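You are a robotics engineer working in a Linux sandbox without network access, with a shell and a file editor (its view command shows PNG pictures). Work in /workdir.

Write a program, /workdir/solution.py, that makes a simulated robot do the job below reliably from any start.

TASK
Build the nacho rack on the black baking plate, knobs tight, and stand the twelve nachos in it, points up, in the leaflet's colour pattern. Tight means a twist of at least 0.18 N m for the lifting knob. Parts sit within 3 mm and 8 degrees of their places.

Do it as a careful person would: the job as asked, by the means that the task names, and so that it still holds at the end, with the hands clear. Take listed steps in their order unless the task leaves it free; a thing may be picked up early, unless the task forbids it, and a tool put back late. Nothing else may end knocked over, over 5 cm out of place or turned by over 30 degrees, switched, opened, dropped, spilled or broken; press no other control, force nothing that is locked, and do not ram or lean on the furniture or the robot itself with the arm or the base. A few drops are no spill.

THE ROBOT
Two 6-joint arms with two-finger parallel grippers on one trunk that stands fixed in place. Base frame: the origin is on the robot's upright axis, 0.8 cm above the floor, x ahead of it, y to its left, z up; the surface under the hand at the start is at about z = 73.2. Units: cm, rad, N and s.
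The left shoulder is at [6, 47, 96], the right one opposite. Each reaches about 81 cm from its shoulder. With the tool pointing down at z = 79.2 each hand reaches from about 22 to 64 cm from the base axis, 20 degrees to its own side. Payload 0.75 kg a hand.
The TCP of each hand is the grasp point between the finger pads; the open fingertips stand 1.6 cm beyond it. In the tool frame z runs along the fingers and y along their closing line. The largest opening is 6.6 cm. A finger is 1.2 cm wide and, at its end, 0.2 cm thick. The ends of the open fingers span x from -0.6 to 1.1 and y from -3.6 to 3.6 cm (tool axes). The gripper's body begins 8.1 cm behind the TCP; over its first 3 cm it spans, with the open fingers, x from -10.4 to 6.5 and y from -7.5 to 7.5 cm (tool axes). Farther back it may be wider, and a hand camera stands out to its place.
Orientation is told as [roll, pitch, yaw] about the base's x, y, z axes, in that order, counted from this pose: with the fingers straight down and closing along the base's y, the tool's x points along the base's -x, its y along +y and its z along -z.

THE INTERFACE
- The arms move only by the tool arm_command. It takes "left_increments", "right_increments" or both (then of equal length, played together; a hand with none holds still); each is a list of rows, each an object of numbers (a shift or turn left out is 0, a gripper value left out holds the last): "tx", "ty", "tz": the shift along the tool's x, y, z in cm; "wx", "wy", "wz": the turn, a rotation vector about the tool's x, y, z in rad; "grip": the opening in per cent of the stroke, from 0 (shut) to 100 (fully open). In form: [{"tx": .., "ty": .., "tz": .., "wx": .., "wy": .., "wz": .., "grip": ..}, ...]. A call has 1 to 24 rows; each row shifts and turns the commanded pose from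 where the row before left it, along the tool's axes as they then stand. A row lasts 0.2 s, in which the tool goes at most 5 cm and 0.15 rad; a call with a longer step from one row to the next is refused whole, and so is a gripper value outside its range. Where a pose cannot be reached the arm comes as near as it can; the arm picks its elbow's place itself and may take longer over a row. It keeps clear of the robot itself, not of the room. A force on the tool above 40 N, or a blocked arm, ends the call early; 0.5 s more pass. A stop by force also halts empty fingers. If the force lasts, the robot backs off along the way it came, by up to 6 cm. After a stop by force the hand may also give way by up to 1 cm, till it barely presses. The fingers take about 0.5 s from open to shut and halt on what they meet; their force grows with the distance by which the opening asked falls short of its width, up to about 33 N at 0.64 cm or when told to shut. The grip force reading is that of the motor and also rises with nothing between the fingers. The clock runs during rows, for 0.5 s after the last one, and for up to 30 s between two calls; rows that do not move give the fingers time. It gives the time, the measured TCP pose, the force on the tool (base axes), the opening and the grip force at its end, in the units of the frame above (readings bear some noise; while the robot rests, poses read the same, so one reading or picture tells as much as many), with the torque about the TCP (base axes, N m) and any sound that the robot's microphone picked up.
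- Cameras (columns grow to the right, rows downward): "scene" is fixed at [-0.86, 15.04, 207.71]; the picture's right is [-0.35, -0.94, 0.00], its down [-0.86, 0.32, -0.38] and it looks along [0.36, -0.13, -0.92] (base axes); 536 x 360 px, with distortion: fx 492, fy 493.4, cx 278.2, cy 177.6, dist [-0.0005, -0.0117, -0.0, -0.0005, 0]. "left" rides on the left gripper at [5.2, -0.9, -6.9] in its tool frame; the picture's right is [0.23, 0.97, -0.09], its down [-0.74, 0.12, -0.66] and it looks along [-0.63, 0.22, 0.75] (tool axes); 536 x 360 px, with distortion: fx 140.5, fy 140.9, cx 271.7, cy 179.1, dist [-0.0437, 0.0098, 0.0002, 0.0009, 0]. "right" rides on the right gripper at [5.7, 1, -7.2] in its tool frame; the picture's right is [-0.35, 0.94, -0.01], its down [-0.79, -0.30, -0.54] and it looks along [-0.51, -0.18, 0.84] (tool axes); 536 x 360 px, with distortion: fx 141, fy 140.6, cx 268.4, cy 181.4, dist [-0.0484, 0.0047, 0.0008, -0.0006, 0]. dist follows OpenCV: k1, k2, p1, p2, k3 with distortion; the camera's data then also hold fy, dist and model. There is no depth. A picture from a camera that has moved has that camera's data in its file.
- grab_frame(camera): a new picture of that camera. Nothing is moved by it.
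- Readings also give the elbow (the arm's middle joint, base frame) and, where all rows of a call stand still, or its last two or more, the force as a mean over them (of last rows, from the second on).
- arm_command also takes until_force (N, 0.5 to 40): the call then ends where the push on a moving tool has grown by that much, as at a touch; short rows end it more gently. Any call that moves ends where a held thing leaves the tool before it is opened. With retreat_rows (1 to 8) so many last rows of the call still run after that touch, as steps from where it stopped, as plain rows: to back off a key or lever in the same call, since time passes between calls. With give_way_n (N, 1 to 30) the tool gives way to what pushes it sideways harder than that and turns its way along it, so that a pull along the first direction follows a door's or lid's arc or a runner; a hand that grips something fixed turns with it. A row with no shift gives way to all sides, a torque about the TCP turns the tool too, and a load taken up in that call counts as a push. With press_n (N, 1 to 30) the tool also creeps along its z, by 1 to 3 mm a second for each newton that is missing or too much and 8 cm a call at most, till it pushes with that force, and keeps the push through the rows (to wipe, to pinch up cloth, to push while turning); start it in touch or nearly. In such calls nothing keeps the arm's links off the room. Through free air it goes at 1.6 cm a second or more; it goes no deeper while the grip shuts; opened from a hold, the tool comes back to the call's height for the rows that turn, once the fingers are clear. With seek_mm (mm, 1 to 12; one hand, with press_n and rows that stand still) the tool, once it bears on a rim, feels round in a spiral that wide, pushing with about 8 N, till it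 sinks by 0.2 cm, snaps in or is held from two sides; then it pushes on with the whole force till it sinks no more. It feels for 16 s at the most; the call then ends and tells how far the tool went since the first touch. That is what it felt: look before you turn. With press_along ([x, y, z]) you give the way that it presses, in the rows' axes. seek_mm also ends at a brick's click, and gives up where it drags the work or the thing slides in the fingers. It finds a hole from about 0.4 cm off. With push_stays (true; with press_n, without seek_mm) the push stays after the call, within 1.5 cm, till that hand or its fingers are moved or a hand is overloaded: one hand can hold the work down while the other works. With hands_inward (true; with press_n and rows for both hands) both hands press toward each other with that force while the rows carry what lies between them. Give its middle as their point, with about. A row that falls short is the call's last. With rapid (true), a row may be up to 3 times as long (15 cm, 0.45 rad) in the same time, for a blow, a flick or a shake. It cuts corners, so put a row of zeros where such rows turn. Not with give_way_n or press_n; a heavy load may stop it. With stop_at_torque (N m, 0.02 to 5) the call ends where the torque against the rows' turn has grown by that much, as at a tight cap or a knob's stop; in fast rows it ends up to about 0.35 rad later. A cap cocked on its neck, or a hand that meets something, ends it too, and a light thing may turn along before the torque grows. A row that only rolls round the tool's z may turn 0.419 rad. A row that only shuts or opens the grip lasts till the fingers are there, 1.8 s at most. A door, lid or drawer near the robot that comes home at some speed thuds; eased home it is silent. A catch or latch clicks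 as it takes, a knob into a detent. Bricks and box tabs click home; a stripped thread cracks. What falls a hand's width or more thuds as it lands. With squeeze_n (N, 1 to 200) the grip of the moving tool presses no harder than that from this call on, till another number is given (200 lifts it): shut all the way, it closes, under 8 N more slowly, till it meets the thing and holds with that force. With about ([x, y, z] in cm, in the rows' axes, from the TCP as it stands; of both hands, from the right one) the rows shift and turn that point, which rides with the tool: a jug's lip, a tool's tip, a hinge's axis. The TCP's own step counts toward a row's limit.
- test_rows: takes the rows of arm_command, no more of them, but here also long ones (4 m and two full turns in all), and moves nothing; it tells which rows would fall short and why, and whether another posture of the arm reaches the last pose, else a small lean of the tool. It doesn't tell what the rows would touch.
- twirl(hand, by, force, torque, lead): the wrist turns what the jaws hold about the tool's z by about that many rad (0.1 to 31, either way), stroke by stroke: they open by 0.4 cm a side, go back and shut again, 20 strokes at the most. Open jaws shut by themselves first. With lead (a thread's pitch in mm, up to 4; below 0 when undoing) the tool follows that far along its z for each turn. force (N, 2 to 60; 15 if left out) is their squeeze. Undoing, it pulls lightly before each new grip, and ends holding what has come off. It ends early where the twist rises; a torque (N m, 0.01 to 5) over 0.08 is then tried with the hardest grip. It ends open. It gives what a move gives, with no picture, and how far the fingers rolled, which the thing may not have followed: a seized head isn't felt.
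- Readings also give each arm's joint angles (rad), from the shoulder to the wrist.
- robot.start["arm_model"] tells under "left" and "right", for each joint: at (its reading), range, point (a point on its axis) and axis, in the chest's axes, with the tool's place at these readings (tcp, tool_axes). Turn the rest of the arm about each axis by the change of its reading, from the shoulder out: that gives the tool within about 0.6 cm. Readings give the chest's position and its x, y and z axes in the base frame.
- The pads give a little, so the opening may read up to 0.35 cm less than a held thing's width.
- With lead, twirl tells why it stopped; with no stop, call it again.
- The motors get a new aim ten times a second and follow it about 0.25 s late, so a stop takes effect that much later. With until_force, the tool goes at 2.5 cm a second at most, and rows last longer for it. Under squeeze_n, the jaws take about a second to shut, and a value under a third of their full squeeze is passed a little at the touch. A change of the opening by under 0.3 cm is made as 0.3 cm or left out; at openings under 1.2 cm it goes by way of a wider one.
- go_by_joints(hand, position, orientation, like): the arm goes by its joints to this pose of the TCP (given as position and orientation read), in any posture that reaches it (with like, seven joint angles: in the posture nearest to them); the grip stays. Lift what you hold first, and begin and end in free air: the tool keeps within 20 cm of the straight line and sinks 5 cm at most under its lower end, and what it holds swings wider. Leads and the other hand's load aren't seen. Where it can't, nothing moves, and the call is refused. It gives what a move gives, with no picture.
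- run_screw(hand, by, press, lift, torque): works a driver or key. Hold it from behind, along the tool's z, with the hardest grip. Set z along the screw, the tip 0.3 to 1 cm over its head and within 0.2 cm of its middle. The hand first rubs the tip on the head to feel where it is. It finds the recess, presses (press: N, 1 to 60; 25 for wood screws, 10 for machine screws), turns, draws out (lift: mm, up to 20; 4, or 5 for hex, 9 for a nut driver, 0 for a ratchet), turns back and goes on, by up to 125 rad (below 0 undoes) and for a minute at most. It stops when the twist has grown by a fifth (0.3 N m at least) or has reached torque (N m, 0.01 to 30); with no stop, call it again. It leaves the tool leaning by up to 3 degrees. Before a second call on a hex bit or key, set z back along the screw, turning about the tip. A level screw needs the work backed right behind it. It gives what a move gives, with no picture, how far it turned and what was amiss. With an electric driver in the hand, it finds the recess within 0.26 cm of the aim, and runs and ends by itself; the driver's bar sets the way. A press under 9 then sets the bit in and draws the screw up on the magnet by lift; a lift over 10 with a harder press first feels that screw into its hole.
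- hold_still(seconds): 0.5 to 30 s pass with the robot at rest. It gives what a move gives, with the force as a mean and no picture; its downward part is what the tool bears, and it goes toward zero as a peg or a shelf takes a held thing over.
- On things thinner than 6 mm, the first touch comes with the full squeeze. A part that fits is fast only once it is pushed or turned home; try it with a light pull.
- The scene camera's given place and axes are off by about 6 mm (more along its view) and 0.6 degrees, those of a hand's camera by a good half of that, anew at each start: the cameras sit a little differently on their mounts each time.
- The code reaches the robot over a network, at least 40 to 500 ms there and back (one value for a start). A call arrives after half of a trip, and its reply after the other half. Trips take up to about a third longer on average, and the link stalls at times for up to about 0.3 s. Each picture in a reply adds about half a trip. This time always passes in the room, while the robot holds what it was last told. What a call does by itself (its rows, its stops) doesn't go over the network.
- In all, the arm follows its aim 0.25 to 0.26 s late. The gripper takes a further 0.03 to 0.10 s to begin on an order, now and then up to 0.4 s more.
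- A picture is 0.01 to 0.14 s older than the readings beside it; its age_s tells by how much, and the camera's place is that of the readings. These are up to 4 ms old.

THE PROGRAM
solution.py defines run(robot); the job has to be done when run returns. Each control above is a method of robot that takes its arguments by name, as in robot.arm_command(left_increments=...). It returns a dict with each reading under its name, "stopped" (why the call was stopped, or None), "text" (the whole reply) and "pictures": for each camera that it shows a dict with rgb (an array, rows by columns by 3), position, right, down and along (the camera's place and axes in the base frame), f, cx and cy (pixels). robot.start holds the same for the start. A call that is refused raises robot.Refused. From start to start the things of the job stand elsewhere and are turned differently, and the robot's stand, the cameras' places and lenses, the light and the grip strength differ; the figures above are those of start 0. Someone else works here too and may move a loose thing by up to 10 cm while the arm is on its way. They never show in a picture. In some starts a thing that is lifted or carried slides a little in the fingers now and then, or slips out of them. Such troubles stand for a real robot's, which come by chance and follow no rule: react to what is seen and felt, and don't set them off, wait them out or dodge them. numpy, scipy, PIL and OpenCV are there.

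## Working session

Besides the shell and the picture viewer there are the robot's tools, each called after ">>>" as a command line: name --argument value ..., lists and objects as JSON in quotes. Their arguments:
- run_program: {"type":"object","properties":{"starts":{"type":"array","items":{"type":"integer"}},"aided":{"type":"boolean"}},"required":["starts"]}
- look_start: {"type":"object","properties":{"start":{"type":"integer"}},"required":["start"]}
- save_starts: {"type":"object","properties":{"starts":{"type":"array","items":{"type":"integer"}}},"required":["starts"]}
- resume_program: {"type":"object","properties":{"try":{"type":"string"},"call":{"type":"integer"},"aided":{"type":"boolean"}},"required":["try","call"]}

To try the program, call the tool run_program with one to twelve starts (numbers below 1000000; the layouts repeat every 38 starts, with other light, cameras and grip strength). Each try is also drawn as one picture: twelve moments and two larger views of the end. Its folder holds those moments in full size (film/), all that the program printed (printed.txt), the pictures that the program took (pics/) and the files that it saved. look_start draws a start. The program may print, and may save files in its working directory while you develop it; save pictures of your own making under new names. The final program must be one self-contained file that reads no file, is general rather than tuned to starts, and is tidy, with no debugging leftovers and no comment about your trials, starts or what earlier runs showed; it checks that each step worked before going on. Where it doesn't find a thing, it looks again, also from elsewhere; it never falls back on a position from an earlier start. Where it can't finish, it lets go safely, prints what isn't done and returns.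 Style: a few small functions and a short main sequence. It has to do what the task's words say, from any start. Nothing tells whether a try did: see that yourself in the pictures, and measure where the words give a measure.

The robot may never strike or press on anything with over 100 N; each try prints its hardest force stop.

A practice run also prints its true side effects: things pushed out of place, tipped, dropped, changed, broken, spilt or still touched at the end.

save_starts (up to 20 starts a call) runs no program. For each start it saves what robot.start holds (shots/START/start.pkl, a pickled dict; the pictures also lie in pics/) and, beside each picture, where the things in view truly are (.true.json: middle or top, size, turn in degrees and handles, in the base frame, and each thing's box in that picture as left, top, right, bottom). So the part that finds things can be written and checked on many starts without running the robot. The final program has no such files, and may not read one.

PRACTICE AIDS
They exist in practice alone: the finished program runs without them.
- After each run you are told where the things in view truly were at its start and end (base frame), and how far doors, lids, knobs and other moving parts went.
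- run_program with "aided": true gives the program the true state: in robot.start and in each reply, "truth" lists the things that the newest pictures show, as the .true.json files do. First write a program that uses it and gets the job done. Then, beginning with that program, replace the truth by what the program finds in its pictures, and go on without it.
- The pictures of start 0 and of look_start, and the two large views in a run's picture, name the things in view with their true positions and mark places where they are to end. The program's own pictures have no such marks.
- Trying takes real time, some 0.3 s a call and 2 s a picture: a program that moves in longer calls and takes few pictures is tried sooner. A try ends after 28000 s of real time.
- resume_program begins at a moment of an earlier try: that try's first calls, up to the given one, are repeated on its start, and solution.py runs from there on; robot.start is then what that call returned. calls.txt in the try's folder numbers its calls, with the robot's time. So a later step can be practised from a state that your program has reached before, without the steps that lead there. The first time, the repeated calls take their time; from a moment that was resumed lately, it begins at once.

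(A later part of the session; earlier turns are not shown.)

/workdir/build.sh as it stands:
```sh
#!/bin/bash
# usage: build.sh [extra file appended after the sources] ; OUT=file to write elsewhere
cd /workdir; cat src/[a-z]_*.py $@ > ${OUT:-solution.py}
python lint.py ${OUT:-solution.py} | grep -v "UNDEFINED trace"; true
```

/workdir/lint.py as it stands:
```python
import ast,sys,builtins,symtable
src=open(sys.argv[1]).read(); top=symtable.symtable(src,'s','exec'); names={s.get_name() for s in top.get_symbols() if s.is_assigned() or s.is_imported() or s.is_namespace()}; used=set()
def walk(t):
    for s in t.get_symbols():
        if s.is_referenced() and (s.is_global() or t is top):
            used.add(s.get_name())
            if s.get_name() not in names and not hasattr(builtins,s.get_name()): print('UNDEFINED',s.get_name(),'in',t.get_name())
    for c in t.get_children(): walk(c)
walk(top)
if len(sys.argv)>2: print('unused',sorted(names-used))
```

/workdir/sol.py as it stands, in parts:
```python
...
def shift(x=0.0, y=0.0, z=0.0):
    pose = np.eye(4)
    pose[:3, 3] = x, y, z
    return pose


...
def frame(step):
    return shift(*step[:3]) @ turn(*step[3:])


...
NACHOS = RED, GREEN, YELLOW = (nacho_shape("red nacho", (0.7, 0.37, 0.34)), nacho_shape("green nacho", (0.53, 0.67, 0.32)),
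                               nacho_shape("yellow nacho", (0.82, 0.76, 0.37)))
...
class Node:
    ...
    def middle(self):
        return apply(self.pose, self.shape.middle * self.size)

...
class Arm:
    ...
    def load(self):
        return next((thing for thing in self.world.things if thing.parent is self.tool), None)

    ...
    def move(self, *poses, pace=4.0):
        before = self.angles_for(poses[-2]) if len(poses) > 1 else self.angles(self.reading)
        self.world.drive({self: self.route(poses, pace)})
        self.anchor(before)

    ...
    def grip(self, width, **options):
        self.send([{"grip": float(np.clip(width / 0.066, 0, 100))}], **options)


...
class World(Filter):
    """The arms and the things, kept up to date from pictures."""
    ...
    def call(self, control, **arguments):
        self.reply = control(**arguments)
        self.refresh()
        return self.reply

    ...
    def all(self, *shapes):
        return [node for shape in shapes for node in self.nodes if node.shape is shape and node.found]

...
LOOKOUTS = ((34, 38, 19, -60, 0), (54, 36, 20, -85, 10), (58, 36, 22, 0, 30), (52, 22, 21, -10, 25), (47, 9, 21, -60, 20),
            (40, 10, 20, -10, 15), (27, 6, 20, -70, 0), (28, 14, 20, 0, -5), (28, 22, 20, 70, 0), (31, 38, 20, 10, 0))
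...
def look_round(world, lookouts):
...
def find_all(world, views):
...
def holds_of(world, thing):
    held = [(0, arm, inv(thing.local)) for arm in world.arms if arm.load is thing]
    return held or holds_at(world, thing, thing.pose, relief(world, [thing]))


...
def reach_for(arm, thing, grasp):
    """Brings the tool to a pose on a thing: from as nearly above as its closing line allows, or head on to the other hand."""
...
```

```bash
cd /workdir && cat > exp/x_shut.py <<'E'


def job(robot):
    W=World(robot); find_all(W,look_round(W,LOOKOUTS)); rng=np.random.default_rng(1); used=[]; stat=collections.Counter(); at={}
    def setup(arm):
        ways=[(h[0]+norm(n.local[1,3])/8,n,h[2]) for n in W.all(*NACHOS) if n not in used and n.fitted and n.middle[1]*arm.side>0 for h in holds_of(W,n) if h[1] is arm]
        _,n,g=min(ways,key=cost_of); used.append(n); arm.grip(2.2,squeeze_n=200); reach_for(arm,n,g); at[arm]=arm.command
    for arm in W.arms: setup(arm)
    def down(r): return sorted(tuple(np.round(t['centre'][:2])) for t in r['truth'] if 'nacho' in t['name'] and not 70<t['tilt']<110)
    last=down(W.reply)
    for mode,shut,amp,count,sq in (('centred',[0],0,96,200),('light',[2.2],1,96,200),('sq3',[0],1,40,3),('direct',[0],1,160,200)):
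        per=1 if sq<200 else 8
        for k in range(count//per):
            rows={}
            for a in W.arms:
                R=rows[a.name+'_increments']=[]
                for j in range(per): R+=[dict(a.rows([at[a]@frame(amp*rng.uniform(-1,1,6)*(.3,.6,.1,.05,.02,.02))])[0],grip=33),{}]+[{'grip':g} for g in shut]
            r=W.call(robot.arm_command,squeeze_n=sq,**rows); stat[mode]+=2*per
            bad=[a for a in W.arms if not .08<a.width]
            if r['stopped'] or bad or len(down(r))!=len(last) or r.get('heard'): print(mode,k*per,[a.width for a in W.arms],r.get('heard'),len(down(r))-len(last),(r['stopped'] or '')[18:85])
            if r['stopped']:
                for a in W.arms: a.command=a.reading
            for a in bad: a.grip(2.2); a.move(shift(z=5)@a.tool.pose); setup(a)
            last=down(W.reply)
    print(W.scale,stat)
E
./build.sh exp/x_main.py exp/x_shut.py
```

```text
(no output)
```

>>> run_program --starts '[48,23]' --aided true

```text
start 48: the program ran to its end; ended at 651 s after 190 calls; force stops 0; side effects: nr board1 is still touched; nr chip8 is still touched; nr chip1 is still touched; picture: runs/035_start48/film.png
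truly, at the start (base frame, cm): baking plate middle [52.4, 2.7, 76.7], turned -89.0 degrees; slotted rail middle [36.4, 12.9, 75.4], turned -86.0 degrees; slotted rail middle [36.3, -17.2, 75.4], turned -97.0 degrees; slotted rail middle [63.5, 1.9, 75.4], turned -89.0 degrees; slotted rail middle [42.7, -9.0, 75.4], turned -83.0 degrees; clamp bar middle [41.5, 33.8, 75.0], turned 76.0 degrees; clamp bar middle [40.8, -33.4, 75.0], turned -78.0 degrees; spinach nacho middle [60.3, 26.0, 77.2], turned 94.0 degrees; spinach nacho middle [56.6, 25.7, 77.2], turned 94.0 degrees; spinach nacho middle [59.1, -26.6, 77.2], turned -105.0 degrees; spinach nacho middle [62.6, -27.6, 77.2], turned -105.0 degrees; beetroot nacho middle [53.2, -25.5, 76.7], turned -114.0 degrees; beetroot nacho middle [64.5, -21.3, 77.2], turned -105.0 degrees; beetroot nacho middle [57.4, -19.1, 77.2], turned -105.0 degrees; beetroot nacho middle [61.0, -20.2, 77.2], turned 73.0 degrees; corn nacho middle [56.1, 32.4, 77.2], turned -87.0 degrees
truly, at the end (base frame, cm): baking plate middle [52.4, 2.7, 76.7], turned -89.0 degrees; slotted rail middle [36.4, 12.9, 75.4], turned -86.0 degrees; slotted rail middle [36.3, -17.2, 75.4], turned -97.0 degrees; slotted rail middle [63.5, 1.9, 75.4], turned -89.0 degrees; slotted rail middle [42.7, -9.0, 75.4], turned -83.0 degrees; clamp bar middle [41.5, 33.8, 75.0], turned 76.0 degrees; clamp bar middle [40.8, -33.4, 75.0], turned -78.0 degrees; spinach nacho middle [57.9, 22.7, 77.2], turned 89.0 degrees; spinach nacho middle [53.8, 23.0, 77.2], turned 89.0 degrees; spinach nacho middle [59.9, -22.0, 77.2], turned -113.0 degrees; spinach nacho middle [63.6, -23.4, 77.2], turned -113.0 degrees; beetroot nacho middle [49.3, -24.6, 74.8], turned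 -165.0 degrees; beetroot nacho middle [65.7, -17.3, 77.2], turned -113.0 degrees; beetroot nacho middle [59.1, -14.3, 77.2], turned -113.0 degrees; beetroot nacho middle [62.6, -15.6, 77.2], turned 67.0 degrees; corn nacho middle [54.2, 29.4, 77.6], turned -92.0 degrees
light 0 [0.19, 0.19] None 1 
direct 16 [0.0, 0.0] None 0 
direct 96 [0.11, 0.0] None 0 
direct 128 [0.11, 0.11] None 0 (left hand): the held thing left the tool; the commanded pose is no
0.9239326452053735 Counter({'direct': 320, 'centred': 192, 'light': 192, 'sq3': 80})
calls 190 t 651 cpu 12

start 23: the program ran to its end; ended at 686 s after 175 calls; force stops 0; side effects: nr board1 is still touched; nr chip2 is still touched; nr chip3 is still touched; picture: runs/035_start23/film.png
truly, at the start (base frame, cm): baking plate middle [45.9, 1.1, 76.2], turned -84.0 degrees; slotted rail middle [23.1, 11.4, 74.8], turned -75.0 degrees; slotted rail middle [24.8, -13.0, 74.8], turned -80.0 degrees; slotted rail middle [31.7, 9.2, 74.8], turned -84.0 degrees; slotted rail middle [33.0, -16.3, 74.8], turned -93.0 degrees; clamp bar middle [28.1, 28.1, 74.4], turned -97.0 degrees; clamp bar middle [30.0, -37.9, 74.4], turned 141.0 degrees; spinach nacho middle [49.5, -28.2, 76.8], turned -77.0 degrees; spinach nacho middle [46.2, 19.6, 76.8], turned 92.0 degrees; spinach nacho middle [43.6, -21.8, 76.8], turned 102.0 degrees; spinach nacho middle [42.0, 19.5, 76.8], turned -87.0 degrees; beetroot nacho middle [46.0, 27.2, 76.8], turned 92.0 degrees; beetroot nacho middle [50.4, 19.7, 76.8], turned 92.0 degrees; beetroot nacho middle [45.4, -29.2, 76.8], turned -76.0 degrees; beetroot nacho middle [51.8, -19.8, 76.8], turned -76.0 degrees; corn nacho middle [47.7, -20.8, 76.8], turned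 -77.0 degrees
truly, at the end (base frame, cm): baking plate middle [45.9, 1.0, 76.2], turned -85.0 degrees; slotted rail middle [23.1, 11.4, 74.8], turned -75.0 degrees; slotted rail middle [24.8, -13.0, 74.8], turned -80.0 degrees; slotted rail middle [31.7, 9.2, 74.8], turned -84.0 degrees; slotted rail middle [33.0, -16.3, 74.8], turned -93.0 degrees; clamp bar middle [28.1, 28.1, 74.4], turned -97.0 degrees; clamp bar middle [30.0, -37.9, 74.4], turned 141.0 degrees; spinach nacho middle [49.0, -25.5, 76.8], turned -76.0 degrees; spinach nacho middle [47.4, 17.8, 76.8], turned 95.0 degrees; spinach nacho middle [43.1, -19.2, 76.8], turned 104.0 degrees; beetroot nacho middle [46.7, 25.4, 76.8], turned 94.0 degrees; beetroot nacho middle [51.5, 18.4, 76.8], turned 95.0 degrees; beetroot nacho middle [45.2, -26.6, 76.8], turned -76.0 degrees; beetroot nacho middle [51.2, -17.4, 76.8], turned -76.0 degrees; corn nacho middle [47.6, -18.4, 76.8], turned -76.0 degrees; corn nacho middle [50.6, 25.9, 76.8], turned -85.0 degrees
direct 16 [0.11, 0.0] None 0 
direct 48 [0.0, 0.12] None 0 
1.056390349316192 Counter({'direct': 320, 'centred': 192, 'light': 192, 'sq3': 80})
calls 175 t 686 cpu 12
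```

```bash
cd /workdir && python - <<'E'
import pickle,numpy as np,collections
for run in ('035_start48','035_start23'):
    L=pickle.load(open(f'/workdir/runs/{run}/log.pkl','rb'))['log']; S=collections.defaultdict(list)
    for i,(n,k,r) in enumerate(L):
        rows=k.get('left_increments')
        if rows and 'right_increments' in k and rows[-1].get('grip',99)<3:
            m=(rows[-1]['grip'],k['squeeze_n'],abs(rows[-3]['ty'])>1e-4)
            for h in('left','right'):
                S[m].append((r[h+'_width'],round(r[h+'_gripper_force'])))
                if r[h+'_width']<.08:
                    t=min((t for t in r['truth'] if 'nacho' in t['name']),key=lambda t:np.linalg.norm(np.subtract(t['centre'],r[h+'_position']))); p=L[i-1][2]
                    u=min((t for t in p['truth'] if 'nacho' in t['name']),key=lambda t:np.linalg.norm(np.subtract(t['centre'],p[h+'_position'])))
                    print(' ',i+1,h,'rel now',np.subtract(t['centre'],r[h+'_position']).round(2),t['tilt'],'rel before',np.subtract(u['centre'],p[h+'_position']).round(2),r[h+'_ft_force'])
    for m,v in S.items(): print(run,m,sorted(collections.Counter(v).items()))
E
```

```text
  130 left rel now [-1.32 -2.24 -0.93] 98 rel before [ 0.09 -1.53 -0.35] [-8.6, 4.7, 1.0]
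  130 right rel now [-0.33  2.75 -0.38] 99 rel before [ 0.52  1.75 -1.06] [9.6, 2.7, 1.8]
  170 right rel now [ 0.72  2.29 -1.04] 82 rel before [ 0.59  2.05 -1.07] [-8.3, -2.9, 2.2]
035_start48 (0, 200, False) [((0.11, 24), 23), ((0.11, 25), 1)]
035_start48 (2.2, 200, True) [((0.11, 24), 2), ((0.19, 2), 2), ((0.19, 3), 18), ((0.19, 4), 1), ((0.23, 3), 1)]
035_start48 (0, 3, True) [((0.11, 3), 2), ((0.11, 15), 3), ((0.11, 24), 9), ((0.15, 2), 1), ((0.15, 4), 2), ((0.15, 8), 2), ((0.15, 9), 3), ((0.15, 10), 2), ((0.15, 12), 1), ((0.15, 13), 2), ((0.15, 14), 4), ((0.15, 15), 1), ((0.15, 16), 1), ((0.19, 2), 4), ((0.19, 3), 4), ((0.19, 4), 37), ((0.19, 5), 1), ((1.41, 2), 1)]
035_start48 (0, 200, True) [((0.0, 18), 1), ((0.0, 19), 2), ((0.11, 21), 1), ((0.11, 23), 1), ((0.11, 24), 34), ((0.11, 25), 1)]
  132 right rel now [-0.3   2.19 -0.32] 79 rel before [-0.42  1.61 -0.38] [5.6, 2.8, -0.9]
  149 left rel now [-1.88 -1.53 -0.27] 89 rel before [ 0.23 -1.33 -0.29] [3.7, -2.8, 3.5]
035_start23 (0, 200, False) [((0.12, 32), 1), ((0.12, 33), 4), ((0.12, 34), 1), ((0.13, 32), 1), ((0.13, 33), 15), ((0.13, 34), 2)]
035_start23 (2.2, 200, True) [((0.1, 33), 1), ((0.11, 33), 1), ((0.16, 2), 1), ((0.16, 3), 1), ((0.18, 3), 1), ((0.18, 4), 1), ((0.19, 3), 1), ((0.19, 4), 6), ((0.19, 5), 2), ((0.2, 3), 1), ((0.2, 4), 1), ((0.23, 0), 2), ((0.24, 0), 5)]
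035_start23 (0, 3, True) [((0.1, 32), 2), ((0.1, 33), 11), ((0.11, 32), 1), ((0.11, 33), 7), ((0.12, 4), 2), ((0.12, 22), 3), ((0.12, 32), 1), ((0.12, 33), 1), ((0.13, 4), 1), ((0.13, 18), 1), ((0.14, 4), 1), ((0.14, 5), 2), ((0.14, 11), 6), ((0.14, 13), 1), ((0.14, 14), 1), ((0.14, 16), 1), ((0.16, 12), 1), ((0.17, 5), 3), ((0.18, 3), 1), ((0.18, 4), 5), ((0.18, 5), 13), ((0.18, 6), 7), ((0.19, 3), 1), ((0.19, 4), 6), ((0.6, 2), 1)]
035_start23 (0, 200, True) [((0.0, 24), 1), ((0.0, 26), 1), ((0.1, 33), 5), ((0.11, 33), 3), ((0.12, 32), 2), ((0.12, 33), 12), ((0.12, 34), 1), ((0.13, 33), 2), ((0.14, 32), 1), ((0.14, 33), 11), ((0.14, 34), 1)]
```

```bash
cd /workdir && wc -l src/*.py && ls runs | tail -30
```

```text
    92 src/a_geometry.py
   175 src/b_shapes.py
   206 src/c_vision.py
   118 src/d_world.py
   174 src/e_arm.py
   117 src/f_scene.py
   132 src/g_find.py
   243 src/h_survey.py
   256 src/i_plan.py
   305 src/j_skills.py
   183 src/k_slide.py
   137 src/m_task.py
  2138 total
023_start18
024_start0
024_start11
024_start21
024_start32
024_start48
024_start5
024_start52
024_start7
025_start48
026_start48
027_start48
028_start11
029_start7
030_start0
031_start0
032_start17
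032_start23
032_start24
032_start32
032_start35
032_start48
032_start7
032_start9
033_start10
033_start48
034_start10
034_start48
035_start23
035_start48
```

```bash
cd /workdir && cat src/m_task.py
```

```text
# ---------------------------------------------------------------- the job

ROUNDS = 15
# The leaflet's pattern, from the far row to the near one and from left to right.
PATTERN = ((RED, GREEN, YELLOW), (YELLOW, RED, GREEN), (GREEN, RED, YELLOW), (YELLOW, GREEN, RED))


def nacho_places(world):
    return [(shape, Place(world.plate, shift(x, y, PLATE_TOP + RAIL_TOP - SLOT_DEPTH), SLOT_DEPTH))
            for y, row in zip(ROWS, PATTERN) for x, shape in zip(COLUMNS, row)]


def steps(world):
    """The leaflet's steps, each as pairs of a shape and its place."""
    plate, rails, bars = world.plate, PLATE_TOP + RAIL_TOP, PLATE_TOP + RAIL_TOP + BAR_TOP
    pins = (LONG_PIN_TOP, SHORT_PIN_TOP, SHORT_PIN_TOP, LONG_PIN_TOP)
    yield [(RAIL, Place(plate, shift(0, y, PLATE_TOP), top - PLATE_TOP)) for y, top in zip(ROWS, pins)]
    yield [(BAR, Place(plate, shift(x, 0, rails) @ turn(z=90 * DEG), STUD_TOP - rails)) for x in (-END, END)]
    yield [(KNOB, Place(plate, shift(x, 0, bars), STUD_TOP - bars)) for x in (-END, END)]
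    for first in range(0, 12, 3):
        yield nacho_places(world)[first:first + 3]


def open_steps(world):
    """What each of the unfinished steps still wants."""
    wants = ([(shape, place) for shape, place in step if not place.sitter(shape)] for step in steps(world))
    return [wanted for wanted in wants if wanted]


def spare_parts(world):
    settled = [place.sitter(shape) for step in steps(world) for shape, place in step]
    return [thing for thing in world.all(RAIL, BAR, KNOB, *NACHOS) if thing not in settled]


def easiest_way(world, things, wanted):
    """The best way to bring one of some things to a place that wants its shape; relays are the second choice."""
    for relayed in (False, True):
        jobs = [(thing, [place for shape, place in wanted if shape is thing.shape and not place.sitter(*NACHOS)])
                for thing in things]
        best = min((way_to(world, thing, places, relayed) for thing, places in jobs if places), key=cost_of, default=NO_WAY)
        if best.cost < RELAY_COST + 2:
            break
    return best


def urgent_way(world, wants):
    """The way for what is in a hand or lies astray on the plate: to its place if that is ready, or else aside."""
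    spare, on_plate = spare_parts(world), swept(world.plate, world.plate.pose, 0)
    urgent = [thing for thing in spare if thing.held] or [thing for thing in spare if on_plate[cells_of(thing.points)].mean() > 0.1]
    ways = itertools.chain((easiest_way(world, urgent, wanted) for wanted in wants), (way_aside(world, thing) for thing in urgent))
    return next((way for way in ways if way is not NO_WAY), NO_WAY)


def next_ways(world, wants):
    """The ways to go on, in order of preference. Loose nachos go before any board is slid."""
    yield urgent_way(world, wants)
    if not any(arm.load for arm in world.arms):
        shape, loose = wants[0][0][0], [thing for thing in spare_parts(world) if thing.parent.shape is not BOARD]
        yield easiest_way(world, loose, wants[0])
        for board in world.all(BOARD) if shape in NACHOS else []:
            fetch_board(world, board)
        for strip in [thing for thing in loose if thing.shape is shape in (RAIL, BAR) and thing.upright][:1]:
            fetch_strip(world, strip)
        yield from (easiest_way(world, spare_parts(world), wanted) for wanted in wants)


def build(world):
    if not world.plate.found:
        raise Trouble("the plate is not to be seen")
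    fetch_plate(world)
    for _ in range(60):
        wants = open_steps(world)
        if not wants:
            return
        shape = wants[0][0][0]
        way = next((way for way in next_ways(world, wants if shape in NACHOS else wants[:1]) if way is not NO_WAY), None)
        if not way:
            break
        carry(world, way)
    raise Trouble(f"no {shape.name} can be brought to its place")


def undone(world):
    """What is still to do, in words."""
    if not world.plate.found:
        return ["the plate is not to be seen"]
    gaps = [f"a {shape.name} is not in its place" for wanted in open_steps(world) for shape, _ in wanted]
    gaps += ["a nacho leans in its slot" for _ in world.leaning]
    return gaps + ["a board is not back in its place" for _ in strayed_boards(world)]


def straighten(world):
    """Pinches the nachos that lean in their slots, which sets them upright."""
    for place in world.leaning:
        nacho = place.sitter(*NACHOS)
        for _, arm, grasp in holds_of(world, nacho)[:1]:
            trace("STRAIGHTEN", nacho.shape.name, nacho.middle)
            make_way(world, arm)
            take(arm, nacho, grasp)
            let_go(arm, nacho, place)


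def tidy(world):
    for board in strayed_boards(world):
        slide(world, board, world.homes[board])


def attempt(world, *actions):
    """Does some actions in turn, and tells whether they all worked."""
    try:
        for action in actions:
            action(world)
    except (Trouble, world.robot.Refused) as trouble:
        trace("TROUBLE", trouble)
        print("Trouble:", trouble)
        world.mishaps += [arm.tool.pose for arm in world.arms if arm.tool.pose[2, 3] < world.level + 8]
        return False
    return True


def empty_hands(world):
    for arm in world.arms:
        if arm.load:
            lay_aside(world, arm.load)


def run(robot):
    world = World(robot)
    for _ in range(ROUNDS):
        if attempt(world, back_off, clear_hands, survey):
            if not undone(world):
                print("The rack is built and loaded.")
                return
            attempt(world, build, straighten, tidy)
    attempt(world, back_off, empty_hands, tidy)
    attempt(world, back_off, make_way)
    print("Not done:", "; ".join(undone(world)) or "the last check")
```

```bash
cd /workdir && cat src/i_plan.py
```

```text
# ---------------------------------------------------------------- planning

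REACH, HOVER, RELAY_COST = 59.9, 4.0, 3
LEANS = 10, -10, 19, -19, 26, -26
Way = collections.namedtuple("Way", "cost thing arm grasp place")  # A way without a place leads to the other hand.
NO_WAY = Way(np.inf, None, None, None, None)
cost_of = operator.itemgetter(0)


class Place:
    """Where a thing is to sit on a parent, how far it is guided on its way down, and which way round it goes."""

    def __init__(self, parent, local, depth=0.0, way_round=np.eye(4)):
        self.parent, self.local, self.depth, self.way_round = parent, local, depth, way_round

    @property
    def seat(self):
        return scaled(self.local, self.parent.size) if self.parent.shape else self.local

    @property
    def pose(self):
        return self.parent.pose @ self.seat

    def turns(self, thing):
        """The same place, in each of the ways round that are alike for a thing."""
        return [Place(self.parent, self.local, self.depth, self.way_round @ scaled(alike, thing.size))
                for alike in thing.shape.alike]

    def foot(self, thing):
        """The upright frame on a thing that is to come onto this place."""
        return thing.pose @ inv(self.way_round)

    def miss(self, thing):
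        """How far any corner of a thing is from where it belongs."""
        corners = np.array([(0, 0, 0), (0, 0, KNOB_TOP)]) if thing.shape is KNOB else thing.shape.corners
        off = scaled(inv(self.pose) @ thing.pose, 1 / thing.size)
        return min(norm(apply(off @ alike, corners) - corners, axis=1).max() for alike in thing.shape.alike)

    def sitter(self, *shapes):
        return next((part for part in self.parent.parts if part.shape in shapes and part.fitted
                     and norm((part.local - self.seat)[:3, 3]) < 1), None)


def grasp_at(x, y, low, yaw, pitch, lean=0):
    """A pose of the tool with its pads at a spot and its fingertips down to a height; a lean tips its closing line."""
    pose = downward(0, 0, 0, 0, pitch) @ shift(x=-0.27 * (pitch != 0), z=-1.0)
    pose = shift(z=-apply(pose, FINGERS[1].bodies[0])[:, 2].min()) @ pose
    return shift(x, y, low) @ turn(z=yaw * DEG) @ turn(x=lean * DEG) @ pose


def bites(shape, face):
    """How a shape that lies on one of its faces can be gripped, as a cost and the arguments of `grasp_at`."""
    spots, lows, yaw, pitches = [0], [(0, 0.5, 0)], 0, (0, -10, 10, -20, 20, -30, 30, 40, 50)
    y = apply(shape.faces[face], (0, 0, 2.2) if shape is KNOB else shape.middle)[1]
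    if shape is RAIL:
        spots, lows = (-3, 0, 3, -6, -9, 6), lows + [(0.5, 0.8, lean) for lean in LEANS if not face]
    elif shape is BAR:
        spots, lows = (-2.5, 0, 2.5, -5.5, 5.5), {0: [(0, 0.2, 0), (3, 0.42, 10), (3, 0.42, -10)], 1: lows}.get(face, [])
    elif shape is KNOB:
        lows, yaw, pitches = lows if face else [(0, 0.8, 0)], 90, pitches + (-40, -50)
    elif face % 2:
        spots, lows, pitches = [0.15], [(0, 0.3, 0)], (0, 10, 20, 30)
    else:
        lows = [(cost + abs(lean) / 5, low, lean) for cost, low in ((0, 1.7), (1.8, 2.3), (3, 2.8)) for lean in (0, *LEANS) if not face]
    return [(cost + (pitch / 30) ** 2 + (max(abs(x + 1.5), 1.5) / 4) ** 2, (x, y, low, yaw, pitch, lean))
            for x, (cost, low, lean), pitch in itertools.product(spots, lows, pitches)]


@functools.lru_cache(None)
def grasps(shape, size, faces=range(4)):
    """The ways to hold a shape, best first, as pairs of a cost and a pose of the tool."""
    plain = [(cost, scaled(inv(shape.faces[face]), size) @ grasp_at(x, y * size, *rest))
             for face in faces for cost, (x, y, *rest) in bites(shape, face)]
    return sorted(((cost, scaled(alike, size) @ grasp) for cost, grasp in plain for alike in shape.alike), key=cost_of)


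def suits(grasp, shape, place):
    """Parts go into their places only from a square grip, and a knob only from the tool's axis."""
    if shape is KNOB:
        return not place.depth or grasp[2, 2] < -0.997 and norm(grasp[:2, 3]) < 0.3
    return not place.depth or abs(grasp[1, 1]) > 0.99


def by_edges(thing, grasp):
    return thing.shape in NACHOS and abs(grasp[1, 1]) < 0.5


def squared(thing, grasp):
    """The hold that a grasp ends in: a nacho that stands loose on the table turns square to the pads."""
    if thing.shape not in NACHOS or by_edges(thing, grasp) or thing.parent is not thing.world.table:
        return grasp
    axis = np.cross(grasp[:3, 1], (0, np.sign(grasp[1, 1]), 0))
    return shift(grasp[0, 3], 0, grasp[2, 3]) @ turn(*axis * np.arcsin(norm(axis)) / (norm(axis) + 1e-9)) @ scaled(grasp, 0)


def thickness(thing, grasp):
    corners, line = thing.shape.corners * thing.size, grasp[:3, 1]
    return min(np.ptp(corners @ line), np.ptp(corners[:, abs(line).argmax()]))


def opening(thing, grasp):
    width = thickness(thing, grasp)
    return round(2.2 + 3 * norm(grasp[::2, 1]) if width < 0.6 else width + 1.6, 1)


def cells_of(points):
    index = np.int32((points[..., :2] - CELLS[0, 0, :2]) / CELL + 0.5).clip(0, np.array(CELLS.shape[:2]) - 1)
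    return index[..., 0], index[..., 1]


def relief(world, without=()):
    """The heights of all that stands on the table, a little widened."""
    heights = world.hills.copy()
    for thing in world.things:
        if not (thing.held or thing in without):
            points = thing.points
            np.maximum.at(heights, cells_of(points), points[:, 2] - world.level)
    return cv2.dilate(heights, np.ones((3, 3))) + world.level


def clearance(heights, points):
    return (points[:, 2] - heights[cells_of(points)]).min()


@functools.lru_cache(50)
def hand_points(width):
    return np.vstack([HAND_ROOM] + [FINGERS[side].surface + (0, side * width / 2, 0) for side in (1, -1)])


def within_reach(arm, pose):
    wrist = arm.wrist(pose)
    return norm(wrist) < REACH + 1.5 and wrist[2] > -12


def strain(arm, pose, heights, width):
    """The cost of bringing a hand to a pose; infinite where it is out of reach or something is in the way."""
    if not within_reach(arm, pose) or clearance(heights, apply(pose, hand_points(width))) < 0:
        return np.inf
    angles = arm.angles_for(pose)
    told = arm.pose_of(angles)
    far = norm(arm.wrist(told) + (0, 0, 2))
    if far > REACH or far < 22 or angles[1] > 1.2 or not 0.35 < angles[4] < 2.1 or abs(angles[3::2]).max() > 2.9:
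        return np.inf
    if told[0, 3] < 40 and (apply(told, hand_points(width))[:, ::2] < arm.world.keep_out).all(1).any():
        return np.inf
    mishaps = sum(norm((pose - failed) * (5, 5, 5, 0.6)) < 1 for failed in arm.world.mishaps)
    return mishaps + (max(far - 57, 0) / 3) ** 2 + 0.05 * angles[5] ** 2 + 0.3 * angles[3] ** 2


def holds_at(world, thing, pose, heights):
    """The ways in which a thing could be taken at a pose, as cost, arm and grasp, best first."""
    holds = []
    for arm in world.arms:
        ways = ((cost + 8 * abs(pose[2] @ grasp[:, 1]) + strain(arm, pose @ grasp, heights, opening(thing, grasp)), arm, grasp)
                for cost, grasp in grasps(thing.shape, round(thing.size, 2)) if within_reach(arm, pose @ grasp))
        holds += itertools.islice((way for way in ways if way[0] < np.inf), 60)
    return sorted(holds, key=cost_of)


def holds_of(world, thing):
    held = [(0, arm, inv(thing.local)) for arm in world.arms if arm.load is thing]
    return held or holds_at(world, thing, thing.pose, relief(world, [thing]))


def best_way(thing, holds, place, heights):
    """The cheapest way to set a thing on a place with one of some holds."""
    best, choices = NO_WAY, [(turned, turned.pose @ turned.way_round) for turned in place.turns(thing)]
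    for cost, arm, grasp in holds:
        hold = squared(thing, grasp)
        for turned, pose in choices:
            if cost < best.cost and suits(hold, thing.shape, place) and within_reach(arm, pose @ hold):
                way = Way(cost + strain(arm, pose @ hold, heights, opening(thing, hold)), thing, arm, grasp, turned)
                best = min(best, way, key=cost_of)
    return best


def free_spots(world, thing, kept_free=np.False_, face=0):
    """Places on the table with room for a thing, the nearest to it and to the middle of the work first."""
    free = np.uint8((relief(world, [thing]) < world.level + 0.1) & world.surface & ~kept_free)
    room, lying = cv2.distanceTransform(free, cv2.DIST_L2, 3) * CELL, scaled(thing.shape.faces[face], thing.size)
    spots = grid(np.arange(24, 62, 2.0), np.arange(-44, 45, 2.0), [0])
    border, found = apply(lying, np.vstack(thing.shape.skins)[::3] * thing.size), []
    for yaw in [-90 * DEG] if thing.shape is KNOB else np.arange(0, 360 if face else 180, 15) * DEG:
        least = room[cells_of(spots[:, None] + apply(turn(z=yaw), border))].min(1)
        cost = norm(spots - thing.middle * (1, 1, 0), axis=1) / 2 + norm(spots - (36, 0, 0), axis=1) - 6 * least.clip(0, 4)
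        found += [(cost[k], *spots[k], yaw) for k in np.flatnonzero(least > 1.5)]
    chosen = []
    for _, *spot, yaw in sorted(found):
        if all(norm(place.local[:3, 3] - spot) > 5 for place in chosen):
            chosen.append(Place(world.table, shift(*spot) @ turn(z=yaw), 0, lying))
            yield chosen[-1]


def free_slots(world, but_for=None):
    """The empty slots in the rack, from the near row on and but for those of one colour, and those in the boards."""
    places = [place for shape, place in nacho_places(world)[::-1] if shape is not but_for and len(world.plate.parts) > 3]
    places += [Place(board, slot, 1.0) for board in world.all(BOARD) for slot in BOARD_SLOTS]
    return [place for place in places if not place.sitter(*NACHOS)]


def way_aside(world, thing, kept_free=np.False_):
    """The best way to lay a thing somewhere on the table, upright if it can be, from where it is easy to take again."""
    holds, heights, best = holds_of(world, thing), relief(world, [thing]), NO_WAY
    for face in (0, 1, 3, 2):
        for k, spot in enumerate(itertools.islice(free_spots(world, thing, kept_free, face), 20 * (best is NO_WAY))):
            way = best_way(thing, holds, spot, heights)
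            if way.cost + 0.2 * k < best.cost:
                again = holds_at(world, thing, shift(x=-0.7) @ spot.pose @ spot.way_round, heights) + [(9,)]
                best = min(best, way._replace(cost=way.cost + 0.2 * k + 2 * again[0][0]), key=cost_of)
    return best


def offer(giver, hold, grasp, widths):
    """The cost and the pose at which a thing is easiest to hold for both hands at once."""
    across = (grasp - hold)[:3, 2] * giver.side
    halfway = across / norm(across) + (0, 1, 0)
    centred = turn(*halfway * np.pi / norm(halfway)) @ shift(*-(hold + grasp)[:3, 3] / 2)
    middle, heights = shift(36, 0, giver.world.level + 18), relief(giver.world) + 2
    poses = [middle @ turn(*lean) @ spin @ centred for lean in grid((-0.3, 0, 0.3), [0], (-0.4, 0, 0.4)) for spin in turns(1, 16)]
    return min(((strain(giver, pose @ hold, heights, widths[0]) + strain(giver.other, pose @ grasp, heights, widths[1]), pose)
                for pose in poses), key=cost_of)


def meeting(giver, thing, hold):
    """The cost, the thing's pose and the grasp with which the other hand can take over a thing by its top."""
    width, meetings = opening(thing, hold), [(np.inf, None, None)]
    hand = cKDTree(apply(hold, np.vstack([hand_points(thickness(thing, hold)), hand_points(width)])))
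    for cost, grasp in grasps(thing.shape, round(thing.size, 2), (0,)):
        if len(meetings) < 5 and grasp[:3, 2] @ hold[:3, 2] < 0.5 and abs(grasp[2, 1]) < 0.1:
            gap = hand.query(apply(grasp, hand_points(opening(thing, grasp))), distance_upper_bound=2)[0].min()
            if gap > 0.55:
                effort, pose = offer(giver, hold, grasp, (width, opening(thing, grasp)))
                meetings.append((cost + effort + 2 / gap, pose, grasp))
    return min(meetings, key=cost_of)


def way_to(world, thing, places, relayed):
    """The best way for a thing to one of some places, or else its first leg, to where the thing can be taken anew."""
    holds, heights = holds_of(world, thing), relief(world, [thing])
    places = [place for place in places if place.miss(thing) < 1] or places
    best = min((best_way(thing, holds, place, heights) for place in places), key=cost_of)
    stops = free_slots(world, thing.shape) if thing.shape in NACHOS else free_spots(world, thing)
    for stop in itertools.islice(stops, 24 if relayed and holds else 0):
        leg = best_way(thing, holds, stop, heights)
        cost = leg.cost + RELAY_COST * (1 + (stop.parent.shape is BOARD))
        if cost + 0.5 < best.cost:
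            again = holds_at(world, thing, stop.pose, heights)
            cost += min(best_way(thing, again, place, heights).cost for place in places)
            best = min(best, leg._replace(cost=cost), key=cost_of)
    if relayed and best is NO_WAY and not thing.upright:
        ways = [Way(cost + meeting(arm, thing, hold)[0], thing, arm, hold, None) for cost, arm, hold in holds[:6]]
        aside = way_aside(world, thing)
        best = min([best, *ways, aside._replace(cost=aside.cost + 20)], key=cost_of)
    return best
```

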